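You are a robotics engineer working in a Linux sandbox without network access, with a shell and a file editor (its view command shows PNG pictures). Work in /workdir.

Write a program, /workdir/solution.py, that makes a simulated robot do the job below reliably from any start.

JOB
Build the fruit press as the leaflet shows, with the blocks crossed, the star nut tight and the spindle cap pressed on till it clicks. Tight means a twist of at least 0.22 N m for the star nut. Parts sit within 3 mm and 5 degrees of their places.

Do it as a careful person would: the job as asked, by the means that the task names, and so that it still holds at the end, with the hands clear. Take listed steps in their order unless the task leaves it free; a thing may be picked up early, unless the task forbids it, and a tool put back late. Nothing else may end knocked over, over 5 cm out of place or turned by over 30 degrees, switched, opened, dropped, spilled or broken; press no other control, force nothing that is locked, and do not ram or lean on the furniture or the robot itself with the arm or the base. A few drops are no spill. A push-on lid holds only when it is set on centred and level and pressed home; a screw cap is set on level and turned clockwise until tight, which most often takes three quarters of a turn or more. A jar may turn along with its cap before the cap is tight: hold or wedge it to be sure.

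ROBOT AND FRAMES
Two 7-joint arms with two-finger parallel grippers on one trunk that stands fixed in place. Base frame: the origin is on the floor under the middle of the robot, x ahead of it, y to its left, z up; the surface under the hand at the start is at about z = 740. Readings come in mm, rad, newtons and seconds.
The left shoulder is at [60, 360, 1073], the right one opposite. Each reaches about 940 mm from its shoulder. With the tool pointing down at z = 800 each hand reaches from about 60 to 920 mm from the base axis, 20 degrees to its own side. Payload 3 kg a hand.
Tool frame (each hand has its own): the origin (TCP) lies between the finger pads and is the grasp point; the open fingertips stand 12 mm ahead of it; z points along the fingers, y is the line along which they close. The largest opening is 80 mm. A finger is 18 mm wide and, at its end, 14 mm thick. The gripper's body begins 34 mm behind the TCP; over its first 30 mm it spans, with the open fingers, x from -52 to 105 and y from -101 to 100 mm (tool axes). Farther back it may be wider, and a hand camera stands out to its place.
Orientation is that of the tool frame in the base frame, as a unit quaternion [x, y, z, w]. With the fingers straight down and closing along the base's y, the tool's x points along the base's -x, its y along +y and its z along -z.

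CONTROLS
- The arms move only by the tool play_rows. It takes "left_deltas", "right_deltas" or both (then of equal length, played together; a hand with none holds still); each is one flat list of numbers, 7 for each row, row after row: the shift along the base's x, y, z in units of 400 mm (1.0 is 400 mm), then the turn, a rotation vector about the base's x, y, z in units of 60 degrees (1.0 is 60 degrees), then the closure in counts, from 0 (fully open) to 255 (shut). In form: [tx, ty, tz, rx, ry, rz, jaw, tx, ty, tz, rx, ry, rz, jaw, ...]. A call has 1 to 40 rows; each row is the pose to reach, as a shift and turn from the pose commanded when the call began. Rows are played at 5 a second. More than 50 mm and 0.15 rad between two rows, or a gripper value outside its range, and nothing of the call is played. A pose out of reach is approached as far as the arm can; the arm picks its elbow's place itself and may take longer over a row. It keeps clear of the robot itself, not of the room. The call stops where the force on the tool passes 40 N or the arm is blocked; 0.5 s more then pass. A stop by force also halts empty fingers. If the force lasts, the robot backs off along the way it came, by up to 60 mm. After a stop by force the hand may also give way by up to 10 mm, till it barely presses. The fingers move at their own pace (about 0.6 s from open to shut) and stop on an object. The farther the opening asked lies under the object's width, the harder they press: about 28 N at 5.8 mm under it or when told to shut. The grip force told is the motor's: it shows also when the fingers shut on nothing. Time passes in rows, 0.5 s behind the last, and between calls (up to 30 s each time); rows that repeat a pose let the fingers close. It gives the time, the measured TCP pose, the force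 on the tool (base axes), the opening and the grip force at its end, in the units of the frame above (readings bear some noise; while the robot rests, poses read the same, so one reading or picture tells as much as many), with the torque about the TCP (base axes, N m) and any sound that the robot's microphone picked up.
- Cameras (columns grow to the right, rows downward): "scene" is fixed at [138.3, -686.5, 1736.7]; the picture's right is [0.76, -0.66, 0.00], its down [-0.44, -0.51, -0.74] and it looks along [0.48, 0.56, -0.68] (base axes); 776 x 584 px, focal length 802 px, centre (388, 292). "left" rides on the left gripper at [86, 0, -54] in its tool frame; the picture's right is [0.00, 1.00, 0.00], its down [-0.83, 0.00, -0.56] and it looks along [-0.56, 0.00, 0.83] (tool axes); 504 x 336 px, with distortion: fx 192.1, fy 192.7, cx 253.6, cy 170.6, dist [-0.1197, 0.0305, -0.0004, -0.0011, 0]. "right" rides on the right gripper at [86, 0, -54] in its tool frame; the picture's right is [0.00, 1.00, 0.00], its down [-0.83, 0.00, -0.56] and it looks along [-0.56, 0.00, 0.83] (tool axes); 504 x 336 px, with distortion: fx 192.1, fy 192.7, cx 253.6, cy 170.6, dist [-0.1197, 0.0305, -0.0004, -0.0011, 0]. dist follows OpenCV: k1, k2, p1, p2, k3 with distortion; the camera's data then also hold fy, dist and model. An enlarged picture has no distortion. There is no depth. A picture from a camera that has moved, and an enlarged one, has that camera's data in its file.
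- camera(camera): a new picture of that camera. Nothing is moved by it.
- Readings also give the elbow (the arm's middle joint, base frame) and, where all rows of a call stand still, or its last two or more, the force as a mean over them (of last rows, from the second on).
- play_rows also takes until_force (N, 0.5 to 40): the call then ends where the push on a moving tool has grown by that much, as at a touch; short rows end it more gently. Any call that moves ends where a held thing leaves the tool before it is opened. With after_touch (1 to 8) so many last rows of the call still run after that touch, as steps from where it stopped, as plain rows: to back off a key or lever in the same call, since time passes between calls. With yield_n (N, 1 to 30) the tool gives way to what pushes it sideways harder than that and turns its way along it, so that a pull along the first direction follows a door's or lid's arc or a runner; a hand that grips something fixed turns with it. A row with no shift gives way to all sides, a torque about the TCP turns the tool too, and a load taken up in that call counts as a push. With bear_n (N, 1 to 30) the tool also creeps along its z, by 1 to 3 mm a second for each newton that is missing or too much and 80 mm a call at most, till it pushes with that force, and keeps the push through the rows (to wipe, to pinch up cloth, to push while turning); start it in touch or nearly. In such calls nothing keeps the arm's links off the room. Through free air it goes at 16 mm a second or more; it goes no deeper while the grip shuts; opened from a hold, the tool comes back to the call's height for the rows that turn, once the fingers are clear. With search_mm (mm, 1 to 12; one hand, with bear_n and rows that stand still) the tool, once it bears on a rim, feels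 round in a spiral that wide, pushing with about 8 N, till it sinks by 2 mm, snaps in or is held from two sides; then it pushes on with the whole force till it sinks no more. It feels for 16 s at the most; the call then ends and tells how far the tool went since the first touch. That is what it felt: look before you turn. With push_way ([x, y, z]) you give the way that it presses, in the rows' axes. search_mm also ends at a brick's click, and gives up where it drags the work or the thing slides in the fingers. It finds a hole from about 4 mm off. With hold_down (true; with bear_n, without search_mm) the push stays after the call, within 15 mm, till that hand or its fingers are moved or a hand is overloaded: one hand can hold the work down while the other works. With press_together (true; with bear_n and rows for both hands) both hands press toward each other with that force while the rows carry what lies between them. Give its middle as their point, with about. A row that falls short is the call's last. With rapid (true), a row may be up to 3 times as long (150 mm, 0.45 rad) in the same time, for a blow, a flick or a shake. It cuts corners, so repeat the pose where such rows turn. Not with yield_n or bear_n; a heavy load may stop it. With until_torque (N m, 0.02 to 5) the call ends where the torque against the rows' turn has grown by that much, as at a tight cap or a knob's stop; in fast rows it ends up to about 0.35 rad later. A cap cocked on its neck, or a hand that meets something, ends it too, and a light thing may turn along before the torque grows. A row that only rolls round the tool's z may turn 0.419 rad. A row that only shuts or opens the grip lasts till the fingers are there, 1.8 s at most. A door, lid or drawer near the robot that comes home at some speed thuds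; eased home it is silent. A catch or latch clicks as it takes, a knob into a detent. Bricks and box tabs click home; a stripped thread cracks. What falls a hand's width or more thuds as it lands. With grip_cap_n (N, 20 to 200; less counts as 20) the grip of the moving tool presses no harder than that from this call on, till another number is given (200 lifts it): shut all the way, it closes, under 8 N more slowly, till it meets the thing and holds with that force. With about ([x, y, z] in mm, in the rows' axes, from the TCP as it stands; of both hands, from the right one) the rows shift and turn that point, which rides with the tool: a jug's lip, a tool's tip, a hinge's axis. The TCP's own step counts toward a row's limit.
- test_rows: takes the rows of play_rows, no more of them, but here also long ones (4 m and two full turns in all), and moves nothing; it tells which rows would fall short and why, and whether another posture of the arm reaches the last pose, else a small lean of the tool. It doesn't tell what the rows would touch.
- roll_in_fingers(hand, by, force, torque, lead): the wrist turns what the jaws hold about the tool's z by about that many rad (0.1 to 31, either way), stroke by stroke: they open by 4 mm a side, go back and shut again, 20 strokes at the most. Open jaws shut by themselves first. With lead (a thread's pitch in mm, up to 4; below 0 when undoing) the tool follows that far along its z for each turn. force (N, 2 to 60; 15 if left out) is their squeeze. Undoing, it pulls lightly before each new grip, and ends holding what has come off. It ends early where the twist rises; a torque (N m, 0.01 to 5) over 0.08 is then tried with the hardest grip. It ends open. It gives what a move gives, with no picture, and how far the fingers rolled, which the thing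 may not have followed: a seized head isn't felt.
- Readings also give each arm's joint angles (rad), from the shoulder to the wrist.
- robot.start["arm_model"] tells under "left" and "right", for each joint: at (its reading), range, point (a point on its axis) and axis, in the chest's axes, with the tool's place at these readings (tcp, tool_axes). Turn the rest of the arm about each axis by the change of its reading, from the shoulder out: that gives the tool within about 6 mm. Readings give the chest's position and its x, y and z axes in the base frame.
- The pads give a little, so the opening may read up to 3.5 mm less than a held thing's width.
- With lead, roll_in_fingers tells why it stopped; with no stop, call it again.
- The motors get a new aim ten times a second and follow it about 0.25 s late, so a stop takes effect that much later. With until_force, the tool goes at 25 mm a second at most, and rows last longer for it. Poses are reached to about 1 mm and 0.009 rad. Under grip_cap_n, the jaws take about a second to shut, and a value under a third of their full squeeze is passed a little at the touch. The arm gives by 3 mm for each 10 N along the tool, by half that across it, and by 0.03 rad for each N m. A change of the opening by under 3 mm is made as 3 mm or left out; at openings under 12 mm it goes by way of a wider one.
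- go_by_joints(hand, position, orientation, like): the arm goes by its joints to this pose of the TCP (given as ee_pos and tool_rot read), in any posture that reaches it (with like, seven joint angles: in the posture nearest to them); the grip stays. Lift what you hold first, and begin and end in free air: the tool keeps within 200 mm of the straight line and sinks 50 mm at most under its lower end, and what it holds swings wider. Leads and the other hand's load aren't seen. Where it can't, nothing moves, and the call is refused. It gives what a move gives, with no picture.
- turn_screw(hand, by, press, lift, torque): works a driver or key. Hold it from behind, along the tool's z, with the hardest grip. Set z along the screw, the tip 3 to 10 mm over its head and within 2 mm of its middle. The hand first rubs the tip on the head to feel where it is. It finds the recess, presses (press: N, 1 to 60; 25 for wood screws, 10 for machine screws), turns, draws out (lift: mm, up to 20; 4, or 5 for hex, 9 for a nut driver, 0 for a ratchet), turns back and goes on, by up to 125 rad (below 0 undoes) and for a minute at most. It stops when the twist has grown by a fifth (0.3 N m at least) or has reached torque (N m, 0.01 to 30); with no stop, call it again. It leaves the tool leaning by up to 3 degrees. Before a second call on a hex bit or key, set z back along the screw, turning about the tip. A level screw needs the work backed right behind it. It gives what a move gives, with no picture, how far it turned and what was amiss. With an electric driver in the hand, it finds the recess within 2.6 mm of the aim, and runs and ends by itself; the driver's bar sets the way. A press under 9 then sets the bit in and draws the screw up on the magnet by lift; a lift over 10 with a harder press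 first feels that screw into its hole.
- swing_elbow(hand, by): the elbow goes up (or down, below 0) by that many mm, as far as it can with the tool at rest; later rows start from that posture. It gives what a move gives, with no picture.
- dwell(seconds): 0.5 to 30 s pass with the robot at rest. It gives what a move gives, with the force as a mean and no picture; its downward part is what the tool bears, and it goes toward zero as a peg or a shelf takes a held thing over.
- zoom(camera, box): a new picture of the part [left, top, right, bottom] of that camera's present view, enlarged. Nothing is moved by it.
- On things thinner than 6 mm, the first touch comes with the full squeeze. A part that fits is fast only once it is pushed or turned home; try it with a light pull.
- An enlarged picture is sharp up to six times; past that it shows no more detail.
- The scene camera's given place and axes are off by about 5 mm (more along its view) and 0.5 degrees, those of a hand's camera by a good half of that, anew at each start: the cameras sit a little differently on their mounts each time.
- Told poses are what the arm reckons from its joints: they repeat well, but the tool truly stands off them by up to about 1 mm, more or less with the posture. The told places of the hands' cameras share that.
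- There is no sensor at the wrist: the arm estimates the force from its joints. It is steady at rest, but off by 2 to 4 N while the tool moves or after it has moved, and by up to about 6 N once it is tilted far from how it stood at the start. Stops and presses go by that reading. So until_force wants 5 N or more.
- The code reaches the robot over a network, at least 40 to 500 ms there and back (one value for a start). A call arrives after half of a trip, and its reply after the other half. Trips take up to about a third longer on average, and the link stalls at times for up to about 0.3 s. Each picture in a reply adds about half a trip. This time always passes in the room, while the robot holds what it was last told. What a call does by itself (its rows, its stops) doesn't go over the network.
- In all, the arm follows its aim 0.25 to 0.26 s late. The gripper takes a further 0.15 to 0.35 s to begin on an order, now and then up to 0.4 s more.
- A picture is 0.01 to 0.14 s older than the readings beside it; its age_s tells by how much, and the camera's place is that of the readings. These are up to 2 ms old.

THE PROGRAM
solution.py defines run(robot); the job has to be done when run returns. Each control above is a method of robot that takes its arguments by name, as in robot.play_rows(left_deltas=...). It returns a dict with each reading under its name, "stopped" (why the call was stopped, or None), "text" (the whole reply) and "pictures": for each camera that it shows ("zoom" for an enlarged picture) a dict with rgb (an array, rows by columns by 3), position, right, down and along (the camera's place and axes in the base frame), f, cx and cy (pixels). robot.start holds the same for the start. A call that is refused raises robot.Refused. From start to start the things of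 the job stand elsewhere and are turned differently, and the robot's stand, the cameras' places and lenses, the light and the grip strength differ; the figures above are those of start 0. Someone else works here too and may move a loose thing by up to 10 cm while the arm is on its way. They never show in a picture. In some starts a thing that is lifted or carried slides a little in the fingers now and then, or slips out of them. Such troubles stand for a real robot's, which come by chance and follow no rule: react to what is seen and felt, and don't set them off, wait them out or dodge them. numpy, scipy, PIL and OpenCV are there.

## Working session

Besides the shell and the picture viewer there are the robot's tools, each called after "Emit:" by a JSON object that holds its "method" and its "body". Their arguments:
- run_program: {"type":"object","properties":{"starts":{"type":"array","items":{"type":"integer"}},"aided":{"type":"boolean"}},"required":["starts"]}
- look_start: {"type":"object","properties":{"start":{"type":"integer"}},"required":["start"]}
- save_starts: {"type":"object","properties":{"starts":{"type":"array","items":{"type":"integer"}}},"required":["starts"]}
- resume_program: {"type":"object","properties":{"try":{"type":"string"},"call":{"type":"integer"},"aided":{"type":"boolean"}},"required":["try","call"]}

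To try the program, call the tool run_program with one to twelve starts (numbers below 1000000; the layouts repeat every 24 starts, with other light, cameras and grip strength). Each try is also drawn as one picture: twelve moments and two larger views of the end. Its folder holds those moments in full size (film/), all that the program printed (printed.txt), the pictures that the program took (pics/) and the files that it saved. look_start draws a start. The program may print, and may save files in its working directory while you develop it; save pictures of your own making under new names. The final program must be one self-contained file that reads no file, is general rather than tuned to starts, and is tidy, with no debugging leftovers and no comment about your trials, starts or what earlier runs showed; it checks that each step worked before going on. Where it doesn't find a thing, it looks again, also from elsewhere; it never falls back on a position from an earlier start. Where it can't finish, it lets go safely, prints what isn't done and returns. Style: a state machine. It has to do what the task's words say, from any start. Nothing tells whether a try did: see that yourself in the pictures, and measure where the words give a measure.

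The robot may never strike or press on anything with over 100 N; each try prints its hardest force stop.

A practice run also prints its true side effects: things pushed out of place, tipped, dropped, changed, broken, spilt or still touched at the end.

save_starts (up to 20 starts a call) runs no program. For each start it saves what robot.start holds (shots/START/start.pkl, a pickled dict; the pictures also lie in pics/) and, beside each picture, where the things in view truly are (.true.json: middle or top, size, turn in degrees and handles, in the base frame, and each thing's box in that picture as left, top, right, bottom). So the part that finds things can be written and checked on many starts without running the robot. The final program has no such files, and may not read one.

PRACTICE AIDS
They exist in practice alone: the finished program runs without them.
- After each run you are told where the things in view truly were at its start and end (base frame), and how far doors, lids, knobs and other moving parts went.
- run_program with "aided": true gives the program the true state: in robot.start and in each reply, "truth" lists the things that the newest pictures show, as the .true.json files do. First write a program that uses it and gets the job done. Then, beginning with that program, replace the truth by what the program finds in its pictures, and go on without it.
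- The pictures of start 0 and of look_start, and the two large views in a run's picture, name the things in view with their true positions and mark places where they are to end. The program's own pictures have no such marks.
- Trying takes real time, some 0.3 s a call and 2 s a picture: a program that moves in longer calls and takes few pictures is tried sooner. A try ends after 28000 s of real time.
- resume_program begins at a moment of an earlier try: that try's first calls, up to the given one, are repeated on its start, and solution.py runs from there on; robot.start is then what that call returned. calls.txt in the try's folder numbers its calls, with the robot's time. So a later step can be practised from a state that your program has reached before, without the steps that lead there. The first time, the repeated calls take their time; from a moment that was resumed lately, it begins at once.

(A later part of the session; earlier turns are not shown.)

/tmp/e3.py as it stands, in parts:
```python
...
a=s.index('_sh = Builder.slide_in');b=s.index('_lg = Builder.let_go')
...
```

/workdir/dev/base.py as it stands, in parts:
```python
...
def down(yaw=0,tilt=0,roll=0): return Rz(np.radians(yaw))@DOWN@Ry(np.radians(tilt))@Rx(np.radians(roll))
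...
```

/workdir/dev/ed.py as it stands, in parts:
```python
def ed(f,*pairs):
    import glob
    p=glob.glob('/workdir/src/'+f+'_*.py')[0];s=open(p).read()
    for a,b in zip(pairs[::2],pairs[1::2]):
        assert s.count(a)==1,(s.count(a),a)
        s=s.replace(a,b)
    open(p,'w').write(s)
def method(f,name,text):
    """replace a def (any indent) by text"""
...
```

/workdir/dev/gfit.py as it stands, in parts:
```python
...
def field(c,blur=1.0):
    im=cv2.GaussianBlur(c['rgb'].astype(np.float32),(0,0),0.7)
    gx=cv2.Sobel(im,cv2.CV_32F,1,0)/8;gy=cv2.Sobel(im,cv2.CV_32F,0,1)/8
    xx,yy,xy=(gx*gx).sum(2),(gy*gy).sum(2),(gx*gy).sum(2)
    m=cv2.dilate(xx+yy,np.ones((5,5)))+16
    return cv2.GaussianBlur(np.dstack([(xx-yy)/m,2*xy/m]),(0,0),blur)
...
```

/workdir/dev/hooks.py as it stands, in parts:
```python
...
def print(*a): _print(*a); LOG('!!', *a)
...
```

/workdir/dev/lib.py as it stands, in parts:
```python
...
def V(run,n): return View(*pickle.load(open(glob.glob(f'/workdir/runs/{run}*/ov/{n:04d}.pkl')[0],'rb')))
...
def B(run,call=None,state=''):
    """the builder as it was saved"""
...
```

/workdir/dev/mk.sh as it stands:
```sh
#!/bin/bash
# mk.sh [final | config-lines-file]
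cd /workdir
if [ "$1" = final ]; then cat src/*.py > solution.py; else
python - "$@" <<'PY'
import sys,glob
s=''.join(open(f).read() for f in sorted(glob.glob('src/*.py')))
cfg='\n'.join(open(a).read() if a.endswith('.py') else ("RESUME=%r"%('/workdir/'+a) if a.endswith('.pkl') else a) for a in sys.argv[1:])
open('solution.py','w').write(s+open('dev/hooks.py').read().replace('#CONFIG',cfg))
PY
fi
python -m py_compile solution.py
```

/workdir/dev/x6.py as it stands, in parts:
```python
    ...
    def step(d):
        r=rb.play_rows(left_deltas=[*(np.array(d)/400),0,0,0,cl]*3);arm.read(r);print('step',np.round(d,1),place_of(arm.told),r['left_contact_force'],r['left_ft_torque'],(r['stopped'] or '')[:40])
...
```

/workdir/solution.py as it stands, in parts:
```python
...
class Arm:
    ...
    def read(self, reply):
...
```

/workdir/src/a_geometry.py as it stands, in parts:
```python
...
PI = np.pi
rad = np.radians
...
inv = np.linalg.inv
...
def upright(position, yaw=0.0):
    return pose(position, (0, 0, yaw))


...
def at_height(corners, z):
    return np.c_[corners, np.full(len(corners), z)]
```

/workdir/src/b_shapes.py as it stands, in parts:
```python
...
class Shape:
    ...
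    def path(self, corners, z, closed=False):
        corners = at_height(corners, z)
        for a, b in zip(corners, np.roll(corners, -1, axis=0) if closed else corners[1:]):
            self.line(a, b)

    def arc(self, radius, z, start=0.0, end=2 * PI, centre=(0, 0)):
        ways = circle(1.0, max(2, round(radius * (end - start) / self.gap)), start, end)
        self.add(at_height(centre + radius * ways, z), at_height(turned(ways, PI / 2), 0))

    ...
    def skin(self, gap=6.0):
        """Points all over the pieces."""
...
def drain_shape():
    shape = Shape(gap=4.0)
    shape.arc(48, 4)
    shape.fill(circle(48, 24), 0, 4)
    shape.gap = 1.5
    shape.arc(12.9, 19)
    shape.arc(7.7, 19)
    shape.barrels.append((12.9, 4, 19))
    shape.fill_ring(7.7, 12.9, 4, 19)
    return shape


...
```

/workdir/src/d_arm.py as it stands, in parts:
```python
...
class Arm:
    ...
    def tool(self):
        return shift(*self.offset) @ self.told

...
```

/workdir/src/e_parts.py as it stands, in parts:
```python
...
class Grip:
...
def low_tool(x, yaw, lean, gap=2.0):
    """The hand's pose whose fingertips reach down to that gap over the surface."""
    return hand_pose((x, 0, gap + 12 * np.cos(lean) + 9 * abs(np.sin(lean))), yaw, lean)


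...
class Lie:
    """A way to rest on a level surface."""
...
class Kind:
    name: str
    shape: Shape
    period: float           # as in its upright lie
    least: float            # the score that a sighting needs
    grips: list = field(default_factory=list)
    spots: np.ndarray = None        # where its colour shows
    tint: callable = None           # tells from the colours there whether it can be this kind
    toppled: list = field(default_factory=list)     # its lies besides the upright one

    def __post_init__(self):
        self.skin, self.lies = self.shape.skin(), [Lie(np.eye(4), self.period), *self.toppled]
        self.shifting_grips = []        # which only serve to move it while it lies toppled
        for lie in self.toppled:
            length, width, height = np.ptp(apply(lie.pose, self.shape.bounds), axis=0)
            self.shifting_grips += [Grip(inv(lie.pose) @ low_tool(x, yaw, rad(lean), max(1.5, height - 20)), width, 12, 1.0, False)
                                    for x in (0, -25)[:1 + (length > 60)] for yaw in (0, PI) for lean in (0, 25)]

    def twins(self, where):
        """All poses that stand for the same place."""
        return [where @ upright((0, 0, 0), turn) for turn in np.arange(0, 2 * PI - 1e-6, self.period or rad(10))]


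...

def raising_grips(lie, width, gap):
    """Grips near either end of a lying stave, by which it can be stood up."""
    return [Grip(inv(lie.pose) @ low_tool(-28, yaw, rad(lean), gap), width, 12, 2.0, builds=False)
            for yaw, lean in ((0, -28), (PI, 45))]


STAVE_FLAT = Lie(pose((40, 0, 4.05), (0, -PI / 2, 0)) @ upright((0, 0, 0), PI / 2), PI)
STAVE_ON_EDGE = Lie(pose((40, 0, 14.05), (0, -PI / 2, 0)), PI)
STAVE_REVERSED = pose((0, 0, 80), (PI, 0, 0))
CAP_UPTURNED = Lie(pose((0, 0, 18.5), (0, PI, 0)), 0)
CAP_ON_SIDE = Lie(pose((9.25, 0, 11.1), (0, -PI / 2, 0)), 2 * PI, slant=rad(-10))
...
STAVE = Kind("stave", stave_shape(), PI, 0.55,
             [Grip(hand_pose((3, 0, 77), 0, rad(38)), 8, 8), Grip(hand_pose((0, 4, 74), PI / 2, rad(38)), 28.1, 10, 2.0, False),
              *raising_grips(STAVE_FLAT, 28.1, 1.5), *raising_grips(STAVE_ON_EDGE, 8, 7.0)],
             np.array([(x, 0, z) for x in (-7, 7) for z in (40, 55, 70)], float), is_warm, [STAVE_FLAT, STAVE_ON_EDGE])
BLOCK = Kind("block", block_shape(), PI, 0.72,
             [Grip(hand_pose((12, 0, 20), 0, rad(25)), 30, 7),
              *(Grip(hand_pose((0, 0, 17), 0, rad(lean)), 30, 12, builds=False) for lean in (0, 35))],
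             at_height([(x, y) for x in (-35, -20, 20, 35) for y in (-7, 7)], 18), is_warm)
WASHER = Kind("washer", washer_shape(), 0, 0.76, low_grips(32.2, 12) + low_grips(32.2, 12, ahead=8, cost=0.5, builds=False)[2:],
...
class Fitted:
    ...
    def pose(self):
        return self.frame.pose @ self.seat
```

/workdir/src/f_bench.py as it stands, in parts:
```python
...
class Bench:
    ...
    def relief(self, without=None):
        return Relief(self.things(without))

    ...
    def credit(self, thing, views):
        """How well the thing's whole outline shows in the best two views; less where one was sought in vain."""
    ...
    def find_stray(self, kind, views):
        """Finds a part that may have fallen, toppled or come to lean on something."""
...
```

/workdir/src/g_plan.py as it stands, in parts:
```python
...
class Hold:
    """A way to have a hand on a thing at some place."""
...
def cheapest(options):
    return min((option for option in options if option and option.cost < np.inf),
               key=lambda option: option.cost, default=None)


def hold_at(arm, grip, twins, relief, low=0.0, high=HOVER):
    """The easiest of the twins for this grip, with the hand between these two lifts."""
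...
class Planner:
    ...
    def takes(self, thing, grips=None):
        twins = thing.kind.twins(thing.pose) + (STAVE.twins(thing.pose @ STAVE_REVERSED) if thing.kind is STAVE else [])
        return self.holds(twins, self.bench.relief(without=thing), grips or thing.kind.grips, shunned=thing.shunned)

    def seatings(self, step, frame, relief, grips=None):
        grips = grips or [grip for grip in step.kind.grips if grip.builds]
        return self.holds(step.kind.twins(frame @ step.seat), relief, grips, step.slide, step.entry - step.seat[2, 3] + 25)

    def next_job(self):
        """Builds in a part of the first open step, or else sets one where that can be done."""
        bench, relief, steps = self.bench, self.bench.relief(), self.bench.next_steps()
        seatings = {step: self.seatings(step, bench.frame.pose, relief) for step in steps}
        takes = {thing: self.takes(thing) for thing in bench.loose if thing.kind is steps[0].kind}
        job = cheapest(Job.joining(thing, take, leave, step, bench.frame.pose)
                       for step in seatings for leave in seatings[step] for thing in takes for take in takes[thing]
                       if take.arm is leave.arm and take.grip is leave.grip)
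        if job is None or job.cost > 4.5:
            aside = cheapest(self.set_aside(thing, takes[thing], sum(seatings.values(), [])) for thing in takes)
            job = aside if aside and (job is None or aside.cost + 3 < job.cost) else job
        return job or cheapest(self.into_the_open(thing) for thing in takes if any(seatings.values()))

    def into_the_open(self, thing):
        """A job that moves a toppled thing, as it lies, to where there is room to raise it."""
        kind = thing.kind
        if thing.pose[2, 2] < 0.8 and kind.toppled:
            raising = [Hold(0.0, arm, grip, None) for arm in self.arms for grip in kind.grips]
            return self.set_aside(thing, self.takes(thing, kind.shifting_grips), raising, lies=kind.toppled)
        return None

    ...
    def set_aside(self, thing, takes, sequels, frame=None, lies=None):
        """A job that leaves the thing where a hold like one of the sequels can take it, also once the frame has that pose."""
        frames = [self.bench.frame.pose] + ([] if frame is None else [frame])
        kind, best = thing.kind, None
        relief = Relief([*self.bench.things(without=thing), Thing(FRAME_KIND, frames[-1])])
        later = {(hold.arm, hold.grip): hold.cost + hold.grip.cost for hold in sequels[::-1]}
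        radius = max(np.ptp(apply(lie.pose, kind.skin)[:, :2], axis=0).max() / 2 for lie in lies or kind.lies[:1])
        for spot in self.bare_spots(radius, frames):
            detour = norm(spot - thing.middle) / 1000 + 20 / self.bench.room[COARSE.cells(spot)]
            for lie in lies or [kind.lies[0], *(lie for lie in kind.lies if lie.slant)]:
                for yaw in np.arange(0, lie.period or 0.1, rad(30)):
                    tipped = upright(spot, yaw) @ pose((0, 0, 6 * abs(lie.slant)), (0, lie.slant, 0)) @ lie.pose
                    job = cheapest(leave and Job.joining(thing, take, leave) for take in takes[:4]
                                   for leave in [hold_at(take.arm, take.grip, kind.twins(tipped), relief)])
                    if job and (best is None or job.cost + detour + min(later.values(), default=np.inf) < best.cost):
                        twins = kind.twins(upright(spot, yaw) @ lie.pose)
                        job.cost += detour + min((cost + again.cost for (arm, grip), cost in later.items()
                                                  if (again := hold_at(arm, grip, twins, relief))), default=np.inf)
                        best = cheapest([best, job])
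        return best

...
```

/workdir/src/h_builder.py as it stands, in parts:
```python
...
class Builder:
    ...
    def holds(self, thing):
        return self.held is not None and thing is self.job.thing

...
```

```bash
cd /workdir; sed -n 201,560p src/h_builder.py; cat dev/hooks.py
```

```text
                searched = len(views)
                if not any(bench.lacking(kind) for kind in KINDS):
                    break
        for kind in KINDS:
            if searched and bench.lacking(kind):
                bench.find_stray(kind, views)
        return State.CHOOSE

    def choose(self):
        bench = self.bench
        if self.held is not None:
            return State.INSERT if self.job.step else State.SET_DOWN
        if self.patience <= 0:
            return State.LEAVE
        if bench.frame.pose is not None and not self.calibrated():
            return State.CALIBRATE
        if bench.frame.pose is None or bench.rack.pose is None:
            self.patience -= 4
            return State.SURVEY
        if NUT_STEP in bench.built and not bench.tight:
            return State.TIGHTEN
        if len(bench.built) == len(STEPS):
            return State.INSPECT
        wanted = bench.next_steps()[0].kind
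        things = [thing for thing in bench.loose if thing.kind is wanted]
        if not things:
            print(f"no {wanted.name} is in sight")
            self.patience -= 4
            return State.SURVEY
        job = None
        if not self.arranged:
            if self.frame_goal is None:
                self.frame_goal = self.planner.frame_place()
            job = self.planner.arranging_job(self.frame_goal)
            self.arranged = job is None
        job = job or self.planner.next_job()
        if job is None:
            print(f"no hand can bring a {wanted.name} to its place")
            self.patience -= 2
            self.suspect = next((thing for thing in things if not thing.examined), None)
            if self.suspect:
                return State.EXAMINE
            for thing in things:
                bench.forget(thing)
            self.frame_goal, self.arranged = None, False
            return State.SURVEY
        self.job, self.suspect, job.thing.pose = job, job.thing, job.start
        return State.EXAMINE if job.thing.doubtful and job.thing is not bench.frame else State.PICK

    def calibrate(self):
        """Finds how a camera sits on its mount, from pictures of the frame taken all round."""
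        arm, frame, views = [arm for arm in self.arms.values() if not arm.calibrated][-1], self.bench.frame, []
        self.take_turn(arm)
        for turn, lean in CALIBRATION_POSES:
            middle = apply(frame.pose, (0, 0, RING_TOP))
            self.travel(arm, arm.vantage(middle, arm.bearing(middle) + arm.sense * rad(turn), rad(lean), 215, aside=35))
            views.append((self.look_at(arm, frame, 18, 10), frame.pose))
        marks = np.vstack([at_height(circle(60, 4), RING_TOP), (0, 0, SPINDLE_TOP)])
        for _ in range(2):
            fits = [fit([view], FRAME, where, shift(*apply(where, (0, 0, RING_TOP))), (5, 5, 5, 0.03, 0.03, 0.03)).pose
                    for view, where in views]
            seen = [apply(inv(view.camera) @ where, marks) for (view, _), where in zip(views, fits)]

            def misses(amounts):
                mount, where = pose(amounts[:3], amounts[3:6]), frame.pose @ upright(amounts[6:9], amounts[9])
                return np.ravel([apply(view.told @ mount, points) - apply(where, marks) for (view, _), points in zip(views, seen)])

            amounts = least_squares(misses, np.zeros(10), loss="soft_l1", x_scale=[1, 1, 1, 0.01, 0.01, 0.01, 1, 1, 1, 0.01]).x
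            error = np.sqrt(np.mean(misses(amounts) ** 2))
            if error > 1.5:
                raise Trouble("the pictures of the frame don't agree")
            arm.mount, frame.pose = pose(amounts[:3], amounts[3:6]), frame.pose @ upright(amounts[6:9], amounts[9])
            views = [(View(view.picture, arm.mount, view.width), frame.pose) for view, _ in views]
        arm.calibrated = True
        return State.SURVEY if self.calibrated() else State.CALIBRATE

    def examine(self):
        """Looks from three sides at a thing that may be tipped, or gone."""
        thing = self.suspect
        arm, shape, views = min(self.arms.values(), key=lambda arm: norm(thing.middle - arm.shoulder)), thing.kind.shape, []
        self.take_turn(arm)
        bounds = np.vstack([apply(thing.pose, shape.bounds) + margin for margin in (-30, 30)])
        for turn in rad([-180, -100, 0]):
            self.travel(arm, arm.vantage(thing.middle, arm.bearing(thing.middle) + arm.sense * turn, rad(8), 320))
            views.append(arm.look(bounds))
        sighting = pinpoint(views, shape, thing.pose, 0.0 if thing.is_round else 0.2, self.bench.screens(thing.middle, without=thing))
        if sighting.score + sighting.closure < 0.9:
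            raise Trouble(f"the {thing.kind.name} is not there", missing=thing)
        thing.pose, thing.doubtful, thing.examined = sighting.pose, False, True
        return State.CHOOSE

    def pick(self):
        job = self.job
        arm, thing, grip = job.arm, job.thing, job.grip
        planned, on_level = thing.pose, thing.kind is STAVE and thing.pose[2, 3] > TABLE + 5 and abs(thing.pose[2, 2]) > 0.999
        self.take_turn(arm)
        arm.opening = min(grip.width + grip.slack, FULL_OPENING)
        try:
            self.travel(arm, shift(z=HOVER) @ thing.pose @ grip.tool)
        except Trouble:
            thing.shunned.append(thing.pose @ grip.tool)
            raise
        self.look_at(arm, thing, 15, 0 if on_level else 10)
        if apart(thing.pose, planned)[1] > 0.3 or norm((thing.pose - planned)[2, :3]) > 0.1:
            raise Trouble(f"the {thing.kind.name} lies otherwise than it seemed")
        clear = apply(thing.pose, thing.kind.skin)[:, 2].max() + 5 - apply(thing.pose, grip.skin)[:, 2].min()
        if arm.move(shift(z=min(clear, HOVER)) @ thing.pose @ grip.tool, pace=5.0, until_force=10):
            thing.shunned.append(arm.tool)
            raise Trouble(f"the hand met something on its way to the {thing.kind.name}", suspect=thing)
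        self.look_at(arm, thing, 4, 0 if on_level else 2)
        goal = thing.pose @ grip.tool
        arm.settle(shift(z=self.lift_over(goal)) @ goal, within=0.8)
        if arm.move(goal, pace=4.0, until_force=8) and apart(arm.tool, goal)[0] > 2.5:
            thing.shunned.append(goal)
            raise Trouble(f"the fingers met something over the {thing.kind.name}", suspect=thing)
        self.look_at(arm, thing, 3, 0 if on_level else 1)
        arm.settle(thing.pose @ grip.tool, within=0.6)
        arm.set_opening(0)
        if not arm.spans(grip.width):
            raise Trouble(f"the jaws missed the {thing.kind.name}", suspect=thing)
        if thing is self.bench.frame:
            return State.SLIDE
        self.held = inv(arm.tool) @ thing.pose
        self.held[1, 3] = inv(grip.tool)[1, 3]
        job.start = job.start if job.tries else thing.pose
        arm.go(shift(z=26) @ arm.tool, pace=8.0)
        self.grasp_width = arm.width
        return State.INSERT if job.step else State.SET_DOWN

    def slide(self):
        """Draws the frame over the table by its upper ring. The hand also pulls upward, so that the frame doesn't tip."""
        job, frame = self.job, self.bench.frame
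        arm, start, way = job.arm, job.arm.tool, place_of(job.target - frame.pose) * (1, 1, 0)
        path = [(0, 2), (0, 4), (0, 6), *((share, 7 + 2 * share) for share in np.linspace(0, 1, int(norm(way) / 2) + 2)),
                (1, 6), (0.99, 3), (0.99, 1), (0.99, 1)]
        stopped = arm.play([shift(*share * way + (0, 0, lift)) @ start for share, lift in path])
        frame.pose = shift(*place_of(arm.tool - start)[:2]) @ frame.pose
        self.let_go()
        self.patience -= 1
        arm.go(shift(z=HOVER + 40) @ arm.tool, pace=15.0)
        self.look_at(arm, frame, 25, 2)
        arm.require(stopped)
        return State.CHOOSE

    def gauge(self):
        """Shows the held thing to the other hand's camera, which tells its tilt; the hand's own then tells its place."""
        job = self.job
        arm, other, shape = job.arm, self.other(job.arm), job.thing.kind.shape
        job.gaugings += 1
        self.travel(arm, hand_pose((660, self.bench.rack.pose[1, 3] - 280 + arm.sense * 190, 960), PI, rad(35)))
        guess, axes = arm.tool @ self.held, arm.tool
        bounds = np.vstack([apply(guess, shape.bounds) + margin for margin in (-25, 25)])
        self.travel(other, other.vantage(bounds.mean(0), -other.sense * PI / 2, rad(-35), 420))
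        across, own = other.look(bounds), arm.look(bounds)
        screens = hand_screens(arm.tool, arm.width) + [(part.kind.shape, part.pose) for part in self.bench.press()]
        shifts, stiff = lattice(x=span(6, 0.6), z=span(6, 0.6)), (1.5, 0.5, 1.5, 0.003, 0.003, 0.003)
        kept = search([across], shape, guess, axes, shifts, stiff, screens), fit([own], shape, guess, axes, (0.5, *stiff[1:]))
        choices = []
        for tilt in (-0.6, 0.0, 0.6):
            tilted = search([across], shape, stepped(guess, axes, (0, 0, 0, 0, tilt, 0)), axes,
                            lattice(x=span(20, 1), z=span(20, 1), ry=span(0.33, 0.03)), (3, 0.5, 3, 0.003, 0.05, 0.003), screens)
            choices.append((tilted, search([own], shape, tilted.pose, axes, shifts, stiff)))
        slid = max(choices, key=lambda pair: sum(found.evidence for found in pair))
        self.grasp_width = arm.width
        if sum(found.evidence for found in slid) > sum(max(found.evidence, 0) + 0.05 * found.count for found in kept):
            self.held = inv(axes) @ slid[1].pose
            if job.step and not self.planner.reseat(job, self.grasp()):
                job.step, job.target = None, job.start
        return State.CHOOSE

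    def set_down(self):
        """Lowers the held thing till it touches, and lets go. One that the hand can't bring level is left to settle."""
        job = self.job
        arm, thing = job.arm, job.thing
        level = hold_at(arm, self.grasp(), [job.target], self.bench.relief(without=thing), 3) is not None
        goal = job.target @ (inv(self.held) if level else job.grip.tool)
        self.take_turn(arm)
        self.travel(arm, shift(z=HOVER) @ goal)
        if self.has_slid(arm.look(apply(arm.tool @ self.held, thing.kind.shape.bounds))):
            return State.GAUGE
        arm.settle(shift(z=HOVER) @ goal, within=0.8)
        touched = arm.move(shift(z=14) @ goal, pace=5.0, until_force=8) or arm.move(shift(z=-14) @ goal, pace=2.0, until_force=6)
        early, last_try = self.lift_over(goal) > 10, job.tries >= 5 or self.patience <= 0
        if not arm.spans(job.grip.width) or ((not touched or (early and level)) and not last_try):
            raise Trouble(f"the {thing.kind.name} has not come to stand")
        thing.pose = job.target if early else shift(*place_of(arm.tool - goal)) @ job.target
        thing.doubtful, thing.examined, thing.shunned = early or not level, False, []
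        self.let_go()
        self.patience -= 1
        arm.go(shift(z=45) @ arm.tool, pace=15.0)
        self.look_at(arm, thing, 8, 4)
        return State.CHOOSE

    def insert(self):
        job = self.job
        arm, step = job.arm, job.step
        entry = step.entry - step.seat[2, 3]
        self.take_turn(arm)
        self.travel(arm, self.over_seat(entry + 28))
        view, frame_shows = self.look_over_seat(8)
        if self.has_slid(view):
            return State.GAUGE
        if not frame_shows:
            self.travel(arm, shift(*place_of(self.bench.frame.pose - view.camera)[:2]) @ arm.tool)
            self.look_over_seat(8)
            self.travel(arm, self.over_seat(entry + 28))
        arm.settle(self.over_seat(entry + 28), within=1.0)
        arm.require(arm.move(self.over_seat(entry + 3), pace=5.0, until_force=9))
        self.look_over_seat(2)
        arm.settle(self.over_seat(entry + 3), within=0.6)
        arm.heard, end = "", step.slide or -4
        if not arm.move(self.over_seat(entry - 5), pace=1.0, until_force=9):
            arm.move(*(self.over_seat(lift, (0, aside)) for lift, aside in step.bow), self.over_seat(end), pace=4.0, until_force=9)
        for aside in NUDGES:
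            lift = self.lift_over(self.over_seat(0))
            if lift < step.slide + 6 or lift > entry + 3 or not arm.spans(job.grip.width):
                break
            arm.go(self.over_seat(lift + 3), pace=3.0)
            if not arm.move(self.over_seat(lift + 3, aside), self.over_seat(lift - 4, aside), pace=1.5, until_force=12):
                arm.move(self.over_seat(end), pace=3.0, until_force=10)
        if self.lift_over(self.over_seat(0)) > step.slide + 6 or not arm.spans(job.grip.width):
            raise Trouble(f"the {step.kind.name} doesn't go in")
        if step is CAP_STEP:
            return State.PRESS
        self.let_go()
        return State.VERIFY

    def verify(self):
        """Looks at the part aslant, in doubt from several sides; one that isn't seated is taken up again."""
        job, bench = self.job, self.bench
        arm, kind, heading, faults = job.arm, job.thing.kind, yaw_of(job.arm.tool), []
        job.thing.pose = bench.frame.pose @ job.target
        top = apply(job.thing.pose, (0, 0, max(kind.skin[:, 2].max(), RING_TOP - job.target[2, 3])))
        for swing in rad([0, 50, -50, 100, -100]):
            part = Fitted(kind, bench.frame, job.target)
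            self.travel(arm, arm.vantage(top, heading + swing, rad(8), 190))
            view = self.look_at(arm, bench.frame, 3, 2, [(kind.shape, part.pose)])
            if not self.sight_seat(view, part, (-4, 25), 0.16 if kind.period else 0):
                continue
            lift, turn = apart(job.target, part.seat)
            if lift < 5 and (turn < rad(3.5) or kind is NUT):
                bench.loose.remove(job.thing)
                bench.built[job.step] = part
                return State.CHOOSE
            if any(apart(fault, part.seat)[0] < 2.5 for fault in faults):
                print(f"the {kind.name} is {lift:.0f} mm and {np.degrees(turn):.0f} degrees off its seat")
                job.thing.pose, job.tries = part.pose, job.tries + 1
                self.patience -= 1
                return State.PICK if self.patience > 0 else State.LEAVE
            faults.append(part.seat)
        raise Trouble(f"the {kind.name} doesn't show in the press", missing=job.thing)

    def tighten(self):
        """One stroke on the star nut. It is tight when the hand's twist falls far enough as the jaws let go."""
        bench, nut = self.bench, self.bench.built[NUT_STEP]
        self.strokes += 1
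        if self.strokes > 24:
            return State.LEAVE
        hold = self.planner.wrench_hold(nut)
        arm, grasp = hold.arm, inv(nut.pose) @ hold.pose @ WRENCH.tool
        self.take_turn(arm)
        arm.opening = WRENCH.width + WRENCH.slack
        self.travel(arm, shift(z=35) @ nut.pose @ grasp)
        if not self.sight_seat(self.look_at(arm, bench.frame, 3, 2), nut, (-3, 3), 0.3):
            raise Trouble("the star nut doesn't show on the spindle")
        arm.go(nut.pose @ grasp, pace=10.0)
        arm.settle(nut.pose @ grasp, within=0.6)
        arm.set_opening(0)
        if not arm.spans(WRENCH.width):
            raise Trouble("the jaws missed the star nut")
        arm.go(shift(z=-1) @ arm.tool)
        axis, heading, height = place_of(nut.pose), arm.heading(arm.tool, arm.roll), nut.seat[2, 3] - NUT_HOME
        if arm.screw(axis, arm.clockwise_room(arm.tool) - 0.5, LEAD, 0.04 if height < 3.5 else 0.2, until_torque=0.3):
            for _ in range(10):
                if arm.torque[2] < 0.5:
                    arm.screw(axis, rad(2), LEAD, 0.04)
        twist, turn = arm.torque[2], heading - arm.heading(arm.tool, arm.roll)
        arm.set_opening(WRENCH.width + WRENCH.slack)
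        nut.seat = nut.seat @ upright((0, 0, -LEAD * turn / (2 * PI)), -turn)
        bench.tight = twist - arm.torque[2] > 0.36 and nut.seat[2, 3] < NUT_HOME + 2.5
        return State.CHOOSE

    def press(self):
        """Pushes the cap down on the spindle, harder each time, till it clicks."""
        arm = self.job.arm
        for force in (12, 20, 30, None):
            self.bench.clicked = "snap" in arm.heard or "click" in arm.heard
            if self.bench.clicked:
                self.let_go()
                return State.VERIFY
            if force:
                arm.move(self.over_seat(-6), pace=1.0, until_force=force)
        raise Trouble("the cap doesn't click")

    def recover(self):
        """Gets the hands clear, then tries again, puts the load down or looks for what is missing."""
        bench, job = self.bench, self.job
        suspect, missing = (getattr(self.trouble, name, None) for name in ("suspect", "missing"))
        if suspect is not None:
            suspect.doubtful = True
            if suspect is bench.frame or suspect.examined:
                missing = suspect
        lost = self.held is not None and not job.arm.spans(job.grip.width)
        lost_in_press = lost and job.step and norm(place_of(job.arm.tool - self.over_seat(0))[:2]) < 6
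        if lost:
            self.held, missing = None, job.thing
        for arm in self.arms.values():
            if arm.opening == 0 and self.held is None:
                arm.set_opening(max(arm.width + 10, job.grip.width + job.grip.slack))
            arm.rise_to(CLEAR_HEIGHT)
        if lost_in_press:
            return State.VERIFY
        if missing is not None:
            bench.forget(missing)
            if missing is bench.frame:
                self.frame_goal, self.arranged = None, False
            return State.SURVEY
        if self.held is None:
            return State.CHOOSE
        job.tries += 1
        if job.tries > 2 or self.patience <= 0:
            spare = self.planner.spare_place(job) if job.tries > 3 else None
            job.step, job.target = None, job.start if spare is None else spare
        return State.GAUGE if job.tries < 3 and self.patience > 0 else State.CHOOSE

    def inspect(self):
        """A last look at the parts that can have turned or risen since they were built in."""
        bench, arm = self.bench, self.job.arm
        top = apply(bench.frame.pose, (0, 0, RING_TOP + 30))
        self.travel(arm, arm.vantage(top, yaw_of(arm.tool), rad(20), 200))
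        view = self.look_at(arm, bench.frame, 3, 2)
        for step, part in bench.built.items():
            if step.kind in (BLOCK, CAP):
                self.sight_seat(view, part, (-3, 3), 0.16 if step.kind.period else 0)
        return State.LEAVE

    def leave(self):
        """Takes both hands well clear of the press."""
        left, right = self.arms.values()
        self.take_turn(right)
        for arm in (right, left):
            self.travel(arm, arm.home)
        return State.DONE


def run(robot):
    Builder(robot).run()


# ======== development harness ========
import pickle, sys, types, os, io, time
np.set_printoptions(suppress=True, linewidth=200, precision=2)
def P(T): return '(%.1f %.1f %.1f|%.1f %.1f %.1f)' % (*place_of(T), *np.degrees(rotvec_of(T)))
_G = globals()
def _table():
    t = {}
    for n, v in _G.items():
        if isinstance(v, type) and v.__module__ == __name__ or isinstance(v, Shape): t['g:' + n] = v
        if isinstance(v, Kind):
            t['k:' + n] = v; t['s:' + n] = v.shape
            for i, g in enumerate(v.grips + v.shifting_grips): t['p:%s:%d' % (n, i)] = g
    for i, s in enumerate(STEPS): t['t:%d' % i] = s
    t['w'] = WRENCH
    for s in State: t['e:' + s.name] = s
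    return t
class Spy:
    def __init__(self, robot): self._r = robot; self.n = 0; self.start = robot.start; self.Refused = robot.Refused; self.t = 0
    def __getattr__(self, name):
        f = getattr(self._r, name)
        def call(**k):
            self.n += 1
            r = self.last = f(**k)
            if 't' in r: self.t = r['t']
            if name == 'play_rows':
                s = 'left' if 'left_deltas' in k else 'right'
                o = {a: b for a, b in k.items() if 'deltas' not in a}
                snd = r.get('sound') or r.get('sounds') or ''
                LOG('  #%d t%.0f %s rows %d %s -> %s F%s T%s w%.1f g%.0f E%s %s %s' % (self.n, self.t, s[0], len(k[s + '_deltas']) // 7, o or '', r[s + '_ee_pos'], r[s + '_contact_force'], r[s + '_ft_torque'], r[s + '_grip_width'], r[s + '_grip_force'], str(np.round(r[s + '_elbow']).astype(int)) + ' Q' + str(np.round(r[s + '_joint angles'], 1)), (r['stopped'] or '')[:70].replace('stopped in ', '').replace('the force on the tool changed by as much as was asked', 'touch'), snd))
                x = [k + ': ' + str(v) for k, v in r.items() if not k.startswith(('left', 'right', 'chest', 'stopped', 'text', 'pictures', 'truth')) and k != 't']; x and LOG('    EXTRA', x)
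            elif name == 'zoom': r['pictures']['zoom']['n'] = self.n
            else: LOG('  #%d' % self.n, name, {a: np.round(b, 2) if a != 'hand' else b for a, b in k.items()}, r[k.get('hand', 'left') + '_joint angles'], r[k.get('hand', 'left') + '_elbow'], r['stopped'] or '', [k + ': ' + str(v) for k, v in r.items() if not k.startswith(('left', 'right', 'chest', 'stopped', 'text', 'pictures'))])
            return r
        return call
KEYS = set()
_log = open('log.txt', 'w', buffering=1)
def LOG(*a): _log.write(' '.join(map(str, a)) + '\n')
_print = print
def print(*a): _print(*a); LOG('!!', *a)
def dump(b, path):
    t = {id(v): k for k, v in _table().items()}; t[id(b.robot)] = 'robot'
    for a in b.arms.values(): t[id(a.lens)] = 'lens:' + a.side
    class Pk(pickle.Pickler):
        def persistent_id(self, o): return t.get(id(o))
    b.trouble = b.trouble and Trouble(str(b.trouble), getattr(b.trouble, 'suspect', None), getattr(b.trouble, 'missing', None))
    room = b.bench.room; b.bench.room = room.astype(np.float16)
    with open(path, 'wb') as f: Pk(f).dump(b)
    b.bench.room = room
def load(robot, path):
    t = _table(); t['robot'] = robot
    for s, l in pickle.load(open(os.path.dirname(path) + '/lens.pkl', 'rb')).items(): t['lens:' + s] = l
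    class Up(pickle.Unpickler):
        def persistent_load(self, k): return t.get(k)
    b = Up(open(path, 'rb')).load(); b.bench.room = b.bench.room.astype(float)
    b.bench.__dict__.setdefault('vanished', [])
    for x in b.bench.things(): x.__dict__.setdefault('shunned', [])
    if b.job and not hasattr(b.job, 'start'):
        j = b.job; turn = j.grasp @ inv(j.grip.tool); j.thing.pose = j.start = j.thing.pose @ turn; j.target = j.target @ turn; j.gaugings = 0; b.grasp_width = j.arm.width
        if b.held is not None: b.held = b.held @ turn
    return b
def name_of(shape): return next((v.name for v in _G.values() if isinstance(v, Kind) and v.shape is shape), 'x').split()[0]
_fit = fit
QUIET = [False]; HELD = []
_sh = Builder.has_slid
def has_slid(self, view, *a, **k):
    HELD.append(view.tool @ self.held); h = self.held
    try:
        r = _sh(self, view, *a, **k)
        if r: LOG('!! SLID?', view.picture['n'], self.job.thing.kind.name, self.job.arm.width, self.grasp_width)
        return r
    finally: HELD.clear()
Builder.has_slid = has_slid
_ga = Builder.gauge
def gauge(self):
    h = self.held; r = _ga(self); LOG('!! GAUGED', P(self.held @ inv(h)), 'step', self.job.step and STEPS.index(self.job.step)); return r
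Builder.gauge = gauge
_lg = Builder.let_go
def let_go(self):
    j = self.job
    if j.step and self.held is not None: LOG('   LETGO', j.thing.kind.name, P(inv(self.bench.frame.pose @ j.target) @ j.arm.tool @ self.held), 'roll %.2f %.2f stretch %.0f' % (j.arm.roll, *j.arm.posture(j.arm.tool)[::-1]))
    _lg(self)
Builder.let_go = let_go
def fit(views, shape, start, axes, spread, screens=(), **k):
    r = _fit(views, shape, start, axes, spread, screens, **k); self = views[0]
    n = self.picture.get('n'); key = (n, id(shape))
    if not QUIET[0] and n and (HELD or r.evidence > BEST.get(key, -1e9) + 1):
        BEST[key] = r.evidence
        LOG('    fit #%d %s %.2f/%d %s' % (n, name_of(shape), r.score, r.count, P(r.pose)), *(['d', (place_of(r.pose) - place_of(HELD[0] if HELD else start)).round(1), np.degrees(rotvec_of(inv(HELD[0] if HELD else start) @ r.pose)).round(1)] if HELD else []))
        if not hasattr(self, 'ov'): self.ov = cv2.resize(np.ascontiguousarray(self.picture['rgb'][..., ::-1]), None, fx=2, fy=2, interpolation=cv2.INTER_CUBIC)
        for p in self.pixels(apply(r.pose, self.edges_of(shape, r.pose, screens)[0])):
            cv2.circle(self.ov, tuple(np.round((2 * p + .5) * 16).astype(int)), 14, (0, 255, 0) if shape is FRAME else (255, 0, 255), -1, cv2.LINE_AA, 4)
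        cv2.imwrite('ov/%04d.jpg' % n, self.ov)
    return r
BEST = {}
_ss = Builder.sight_seat
def sight_seat(self, view, part, *a):
    h = part.seat; r = _ss(self, view, part, *a); LOG('   SEAT', part.kind.name, r, P(part.seat), P(inv(h) @ part.seat)); return r
Builder.sight_seat = sight_seat
def quiet(cls, name):
    f = getattr(cls, name)
    def g(*a, **k):
        q = QUIET[0]; QUIET[0] = True
        try: return f(*a, **k)
        finally: QUIET[0] = q
    setattr(cls, name, g)
for _n in ('find_frame', 'find_rack', 'find_parts', 'find_stray'): quiet(Bench, _n)
_look = Arm.look
def look(self, *a, **k):
    v = _look(self, *a, **k)
    pickle.dump((v.picture, self.mount, self.width), open('ov/%04d.pkl' % v.picture['n'], 'wb'))
    return v
Arm.look = look
def traced(name):
    f = getattr(Builder, name)
    def g(self):
        dump(self, 'st/%04d_%s.pkl' % (self.robot.n, name))
        j = self.job
        LOG('== %s #%d t%.0f cpu%.0f' % (name.upper(), self.robot.n, self.robot.t, time.process_time()), *((j.thing.kind.name, j.arm.side, 'grip', (j.thing.kind.grips + [j.grip]).index(j.grip), P(j.thing.pose), '->', P(j.target), 'cost %.1f' % j.cost) if j and name == 'pick' else ()))
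        if STOP(self): return State.DONE
        r = f(self)
        if name == 'calibrate': LOG('   mount', [P(a.mount) for a in self.arms.values()], 'frame', P(self.bench.frame.pose))
        if name == 'examine': LOG('   examined', P(self.suspect.pose))
        if name == 'survey': LOG('   found', [(x.kind.name, np.round(place_of(x.pose)).astype(int).tolist()) for x in self.bench.things() if x.kind is not STAVE], [P(x.pose) for x in self.bench.loose[-1:]])
        return r
    setattr(Builder, name, g)
RESUME = None
STOP = lambda b: False
#CONFIG
for _s in State:
    if hasattr(Builder, _s.name.lower()): traced(_s.name.lower())
def run(robot):
    spy = Spy(robot); os.makedirs('ov', exist_ok=True); os.makedirs('st', exist_ok=True)
    if RESUME:
        b = load(spy, RESUME); spy.n = int(os.path.basename(RESUME)[:4])
    else: b = Builder(spy)
    pickle.dump({s: a.lens for s, a in b.arms.items()}, open('st/lens.pkl', 'wb'))
    b.run()
    _print('built', len(b.bench.built), 'calls', spy.n, 't', spy.t)
```

```bash
cd /workdir; cat dev/ed.py; cat dev/x5.py; cat dev/f.sh dev/s.sh; cat dev/lib.py; ls runs/029_start46/st | tail -32 | tr '\n' ' '
```

```text
def ed(f,*pairs):
    import glob
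    p=glob.glob('/workdir/src/'+f+'_*.py')[0];s=open(p).read()
    for a,b in zip(pairs[::2],pairs[1::2]):
        assert s.count(a)==1,(s.count(a),a)
        s=s.replace(a,b)
    open(p,'w').write(s)
def method(f,name,text):
    """replace a def (any indent) by text"""
    import glob,re
    p=glob.glob('/workdir/src/'+f+'_*.py')[0];L=open(p).read().split('\n')
    i=[k for k,l in enumerate(L) if re.match(r'\s*def '+name+r'\(',l)];assert len(i)==1,(name,i);i=i[0]
    ind=len(L[i])-len(L[i].lstrip());j=i+1
    while j<len(L) and (not L[j].strip() or len(L[j])-len(L[j].lstrip())>ind): j+=1
    while not L[j-1].strip(): j-=1
    L[i:j]=text.strip('\n').split('\n') if text.strip() else []
    open(p,'w').write('\n'.join(L))
import json
_ins = Builder.insert
RNG = np.random.default_rng(int(time.time() * 1000) % 100000)
def insert(self):
    job = self.job; arm, step = job.arm, job.step
    if step.number < 4: return _ins(self)
    goal = self.over_seat(step.entry - step.seat[2, 3] + 28)
    top = max(goal[2, 3], arm.tool[2, 3] + 75)
    arm.go(shift(z=top - arm.tool[2, 3]) @ arm.tool)
    steps = arm.between(arm.tool, shift(z=top + 20 - goal[2, 3]) @ goal)
    far = [i for i, s in enumerate(steps) if norm(place_of(s - self.bench.frame.pose)[:2]) > 110]
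    k = RNG.integers(0, max(far + [0]) + 1)
    if k: arm.play(steps[:k])
    arm.opening = job.grip.width + 6; arm.play(steps[k:k + 4] + steps[k:k + 4][-1:]); self.held = None
    LOG('!! DROP', step.kind.name, P(steps[k]))
    self.bench.loose.remove(job.thing); self.bench.built[step] = Fitted(step.kind, self.bench.frame, shift(z=-300) @ job.target); self.bench.tight = True
    return State.CHOOSE
Builder.insert = insert
def inspect(self):
    b = self.bench
    b.built = {s: p for s, p in b.built.items() if s.number < 4}; b.tight = False
    fs, fp = Bench.find_strays, Bench.find_parts; Bench.find_strays = Bench.find_parts = lambda *a: None
    T = {}; z = self.robot._r.zoom
    lk = Arm.look
    def look(a, *p, **k):
        v = lk(a, *p, **k); t = self.robot.last.get('truth'); t = t['things'] if isinstance(t, dict) else t
        for x in t or (): T[x['name']] = x
        return v
    Arm.look = look
    self.survey(); Arm.look = lk; Bench.find_strays, Bench.find_parts = fs, fp
    json.dump(T, open('truth.json', 'w'))
    dump(self, 'st/%04d_choose.pkl' % self.robot.n)
    return State.DONE
Builder.inspect = inspect
R=${R:-026}
g () { awk -v a=$2 -v b=$3 '{if(match($0,/#[0-9]+/)){n=substr($0,RSTART+1,RLENGTH-1)+0} if(n>=a&&n<=b)print}' runs/${R}_start$1/log.txt | cut -c1-${4:-190}; }
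h () { g $1 $2 $3 400 | grep -v -E "fit #[0-9]+ frame|== (CHOOSE|RECOVER)" | sed 's/ E\[[^]]*\]//; s/ T\[[^]]*\]//; s/{.until_force.: \([0-9]*\)}/U\1/' | cut -c1-${4:-135}; }
f () { g $1 $2 $3 400 | grep -v -E "fit #|EXTRA|SEAT" | sed 's/ T\[[^]]*\]//; s/{.until_force.: \([0-9]*\)}/U\1/' | cut -c1-${4:-150}; }
#!/bin/bash
# short account of runs
cd /workdir
for d in runs/$1*; do echo "--- $d $(tail -1 $d/printed.txt | cut -c1-100) $(grep -o 'cpu[0-9]*' $d/log.txt | tail -1)"; awk '/^== /{s=$2" "$3} /^!!|EXTRA/{print s, $0}' $d/log.txt | cut -c1-230 | head -${2:-12}; done
import pickle,sys,time,glob,os
for _f in sorted(glob.glob('/workdir/src/*.py')): exec(compile(open(_f).read(),_f,'exec'))
np.set_printoptions(suppress=True,linewidth=200,precision=2)
def P(T): return '(%.1f %.1f %.1f y%.1f)'%(*place_of(T),np.degrees(yaw_of(T)))
def V(run,n): return View(*pickle.load(open(glob.glob(f'/workdir/runs/{run}*/ov/{n:04d}.pkl')[0],'rb')))
def overlay(v,items,sc=2):
    im=cv2.resize(np.ascontiguousarray(v.picture['rgb'][...,::-1]),(504*sc,336*sc),interpolation=cv2.INTER_CUBIC);f=np.array([504*sc/v.image.shape[1],336*sc/v.image.shape[0]])
    for sh,T,scr in items:
        for p in v.pixels(apply(T,v.edges_of(sh,T,scr)[0])): cv2.circle(im,tuple(np.round(((p+.5)*f-.5)*16).astype(int)),14,(255,0,255),-1,cv2.LINE_AA,4)
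    return im
def tile(ims,cols):
    ims=list(ims)
    while len(ims)%cols: ims.append(ims[0]*0)
    cv2.imwrite('/workdir/dev/m.png',np.vstack([np.hstack(ims[i:i+cols]) for i in range(0,len(ims),cols)]))
def dims(make,p0,obs,round_=False):
    """fit sizes with the height fixed; obs: (view,pose,screens)"""
    p=np.array(p0,float);poses=[o[1] for o in obs]
    for it in range(4):
        sh=make(*p);J=[];R=[];W=[];n=len(p)
        for i,(v,_,scr) in enumerate(obs):
            T=poses[i]=v.fit(sh,poses[i],shift(*place_of(poses[i])),(3,3,1e-3,1e-5,1e-5,1e-5 if round_ else .05),scr,(4,3,2)).pose
            eye=apply(inv(T),place_of(v.camera));pts,tan=sh.edges(eye);ok=~sh.hides(pts,eye)&v.sees(apply(T,pts),scr)
            px=v.pixels(apply(T,pts[ok]));ways=v.ways(pts[ok],tan[ok],T);ac=turned(ways,PI/2);off,st=v.nearest_edges(px,ways,3)
            j=np.zeros((len(px),n+2*len(obs)))
            for k in range(n):
                q=make(*(p+1e-3*np.eye(n)[k])).edges(eye)[0]
                if len(q)==len(pts): j[:,k]=((v.pixels(apply(T,q[ok]))-px)*ac).sum(1)/1e-3
            for k in range(2): j[:,n+2*i+k]=((v.pixels(apply(T,pts[ok])+1e-3*np.eye(3)[k])-px)*ac).sum(1)/1e-3
            J.append(j);R.append(off);W.append(np.minimum(st/15,1)/(1+(off/1.2)**2))
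        J,R,W=np.vstack(J),np.hstack(R),np.hstack(W)
        p+=np.linalg.solve(J.T@(J*W[:,None])+2*np.eye(J.shape[1]),J.T@(W*R))[:n]
    return p
def B(run,call=None,state=''):
    """the builder as it was saved"""
    d=glob.glob(f'/workdir/runs/{run}' if run.endswith('/') else f'/workdir/runs/{run}*')[0]
    f=sorted(glob.glob(d+'/st/%s_%s*.pkl'%('%04d'%call if call is not None else '[0-9]*',state)))[-1]
    t={}
    for n,v in globals().items():
        if isinstance(v,(type,Shape)): t['g:'+n]=v
        if isinstance(v,Kind):
            t['k:'+n]=v;t['s:'+n]=v.shape
            for i,g in enumerate(v.grips+v.shifting_grips): t['p:%s:%d'%(n,i)]=g
    for i,s in enumerate(STEPS): t['t:%d'%i]=s
    for s in State: t['e:'+s.name]=s
    t['w']=WRENCH;t['robot']=None
    for s,l in pickle.load(open(d+'/st/lens.pkl','rb')).items(): t['lens:'+s]=l
    class Up(pickle.Unpickler):
        def persistent_load(self,k): return t.get(k)
    b=Up(open(f,'rb')).load();b.bench.room=b.bench.room.astype(float);b.bench.__dict__.setdefault('vanished',[]);[x.__dict__.setdefault('shunned',[]) for x in b.bench.things()]
    return b
0479_recover.pkl 0486_choose.pkl 0486_insert.pkl 0501_verify.pkl 0504_choose.pkl 0504_pick.pkl 0516_insert.pkl 0526_verify.pkl 0529_choose.pkl 0529_pick.pkl 0545_insert.pkl 0546_recover.pkl 0548_survey.pkl 0589_choose.pkl 0589_survey.pkl 0627_choose.pkl 0627_survey.pkl 0656_choose.pkl 0656_examine.pkl 0664_recover.pkl 0665_survey.pkl 0703_choose.pkl 0703_survey.pkl 0742_choose.pkl 0742_survey.pkl 0782_choose.pkl 0782_survey.pkl 0821_choose.pkl 0821_survey.pkl 0850_choose.pkl 0850_leave.pkl lens.pkl 
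```

```bash
cd /workdir; cat > dev/t.py <<'EOF'
from ed import *
ed('b','''    shape.gap = 1.5
    shape.arc(7.8, 18)
    return shape''','''    shape.gap = 1.5
    for z in (0, 18):
        shape.arc(7.8, z)
    return shape''')
ed('e','''    toppled: list = field(default_factory=list)     # its lies besides the upright one
''','''    toppled: list = field(default_factory=list)     # its lies besides the upright one
    reversible: bool = False        # it is the same upside down
''',
'''        """All poses that stand for the same place."""
        return [where @ upright((0, 0, 0), turn) for turn in np.arange(0, 2 * PI - 1e-6, self.period or rad(10))]
''','''        """All poses that stand for the same place and have the same end up."""
        return [where @ upright((0, 0, 0), turn) for turn in np.arange(0, 2 * PI - 1e-6, self.period or rad(10))]

    def likenesses(self, where):
        """The twins, and for a reversible part those upside down as well."""
        upside_down = where @ pose((0, 0, self.skin[:, 2].max()), (PI, 0, 0))
        return self.twins(where) + (self.twins(upside_down) if self.reversible else [])
''',
'''def raising_grips(lie, width, gap):
    """Grips near either end of a lying stave, by which it can be stood up."""
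    return [Grip(inv(lie.pose) @ low_tool(-28, yaw, rad(lean), gap), width, 12, 2.0, builds=False)''',
'''def raising_grips(lying, width, gap):
    """Grips near the end of a long part that lies in that pose, by which it can be stood on end or laid down."""
    return [Grip(inv(lying) @ low_tool(-28, yaw, rad(lean), gap), width, 12, 2.0, builds=False)''',
'''STAVE_REVERSED = pose((0, 0, 80), (PI, 0, 0))
''','''BLOCK_ON_SIDE = Lie(pose((0, 9, 15), (PI / 2, 0, 0)), PI)
BLOCK_ON_END = Lie(pose((9, 0, 43), (0, -PI / 2, 0)), PI)
''',
'*raising_grips(STAVE_FLAT, 28.1, 1.5), *raising_grips(STAVE_ON_EDGE, 8, 7.0)],','*raising_grips(STAVE_FLAT.pose, 28.1, 1.5), *raising_grips(STAVE_ON_EDGE.pose, 8, 7.0)],',
'''             np.array([(x, 0, z) for x in (-7, 7) for z in (40, 55, 70)], float), is_warm, [STAVE_FLAT, STAVE_ON_EDGE])''',
'''             np.array([(x, 0, z) for x in (-7, 7) for z in (40, 55, 70)], float), is_warm,
             [STAVE_FLAT, STAVE_ON_EDGE], reversible=True)''',
'''builds=False) for lean in (0, 35))],
             at_height([(x, y) for x in (-35, -20, 20, 35) for y in (-7, 7)], 18), is_warm)''',
'''builds=False) for lean in (0, 35)),
              *raising_grips(BLOCK_ON_SIDE.pose, 18, 7.0), *raising_grips(np.eye(4), 30, 2.0)],
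             at_height([(x, y) for x in (-35, -20, 20, 35) for y in (-7, 7)], 18), is_warm,
             [BLOCK_ON_SIDE, BLOCK_ON_END], reversible=True)''')
ed('g','''        twins = thing.kind.twins(thing.pose) + (STAVE.twins(thing.pose @ STAVE_REVERSED) if thing.kind is STAVE else [])
        return self.holds(twins, self.bench.relief(without=thing), grips or thing.kind.grips, shunned=thing.shunned)
''','''        twins, relief = thing.kind.likenesses(thing.pose), self.bench.relief(without=thing)
        return self.holds(twins, relief, grips or thing.kind.grips, shunned=thing.shunned)
''',
'cheapest(self.into_the_open(thing) for thing in takes if any(seatings.values()))','cheapest(self.toward_raising(thing) for thing in takes if any(seatings.values()))',
'hold_at(take.arm, take.grip, kind.twins(tipped), relief)','hold_at(take.arm, take.grip, kind.likenesses(tipped), relief)',
'twins = kind.twins(upright(spot, yaw) @ lie.pose)','twins = kind.likenesses(upright(spot, yaw) @ lie.pose)')
method('g','into_the_open','''
    def toward_raising(self, thing):
        """A job that turns a toppled thing over, or shifts it into the open, so that it can be set upright."""
        kind = thing.kind
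        if not kind.toppled or thing.pose[2, 2] > 0.8:
            return None
        turning = [Hold(0.0, arm, grip, None) for arm in self.arms for grip in kind.grips]
        raising = [hold for hold in turning if abs(hold.grip.tool[2, 1]) < 0.1]
        return (self.set_aside(thing, self.takes(thing), raising, lies=kind.toppled)
                or self.set_aside(thing, self.takes(thing, kind.shifting_grips), turning, lies=kind.toppled))
''')
EOF
cd dev; python t.py; cd ..; export OMP_NUM_THREADS=1 OPENBLAS_NUM_THREADS=1
cat > dev/t.py <<'EOF'
from lib import *
b=B('029_start46/',589,'choose')
ns=sorted(int(os.path.basename(f)[:4]) for f in glob.glob('/workdir/runs/029_start46/ov/*.pkl'))
views=[V('029_start46',n) for n in ns if 548<n<=589]
print(len(views))
t=time.time(); b.bench.find_stray(BLOCK,views); print(time.time()-t)
th=b.bench.loose[-1]; print(th.kind.name,th.pose.round(2), b.bench.credit(th,views))
for i in range(4):
    t=time.time(); j=b.planner.next_job(); print(time.time()-t, j.arm.side, (BLOCK.grips+BLOCK.shifting_grips).index(j.grip), j.step and j.step.number, j.cost); print(j.target.round(2)); print('take',(j.start@j.grip.tool).round(2)[:3]); print('leave',(j.target@j.grip.tool).round(2)[:3])
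    if j.step: break
    j.thing.pose=j.target
EOF
cd dev; python t.py
```

```text
12
69.27993154525757
block [[  -0.13    0.      0.99  716.97]
 [   0.99    0.      0.13 -200.78]
 [  -0.      1.     -0.    757.  ]
 [   0.      0.      0.      1.  ]] 0.0
1.0744380950927734 right 4 None 5.03084803714871
[[  -0.      0.87   -0.5   664.5 ]
 [  -0.     -0.5    -0.87 -112.21]
 [  -1.     -0.      0.    785.  ]
 [   0.      0.      0.      1.  ]]
take [[  -0.09    0.99   -0.09  729.51]
 [   0.7     0.13    0.7  -227.39]
 [   0.71   -0.     -0.71  763.85]]
leave [[   0.61   -0.5    -0.61  665.93]
 [  -0.35   -0.87    0.35 -123.42]
 [  -0.71    0.     -0.71  813.  ]]
0.3297126293182373 right 6 None 3.0876925857313497
[[  -0.    1.    0.  660.]
 [  -1.   -0.    0. -220.]
 [   0.    0.    1.  742.]
 [   0.    0.    0.    1.]]
take [[  -0.35   -0.87    0.35  656.08]
 [  -0.61    0.5     0.61 -126.8 ]
 [  -0.71    0.     -0.71  813.  ]]
leave [[  -0.     -1.     -0.    660.  ]
 [  -0.71    0.     -0.71 -192.  ]
 [   0.71    0.     -0.71  758.85]]
0.09707903861999512 right 0 6 0.6246173776365086
[[  1.  -0.   0.   0.]
 [  0.   1.   0.   0.]
 [  0.  -0.   1. 128.]
 [  0.   0.   0.   1.]]
take [[  -0.     -1.     -0.    660.  ]
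 [  -0.91    0.     -0.42 -208.  ]
 [   0.42    0.     -0.91  762.  ]]
leave [[ -0.91  -0.    -0.42  12.  ]
 [ -0.     1.    -0.     0.  ]
 [  0.42  -0.    -0.91 148.  ]]
```

```bash
cd /workdir; python - <<'EOF'
s=open('dev/hooks.py').read()
s=s.replace("    b.bench.__dict__.setdefault('vanished', [])\n","    b.bench.__dict__.setdefault('vanished', [])\n    for a in b.arms.values(): a.joints = np.array(a.reply[a.side + '_joint angles'])\n")
open('dev/hooks.py','w').write(s)
EOF
dev/mk.sh runs/029_start46/st/0548_survey.pkl; tail -8 solution.py | head -3
```

```text
def run(robot):
    spy = Spy(robot); os.makedirs('ov', exist_ok=True); os.makedirs('st', exist_ok=True)
    if RESUME:
```

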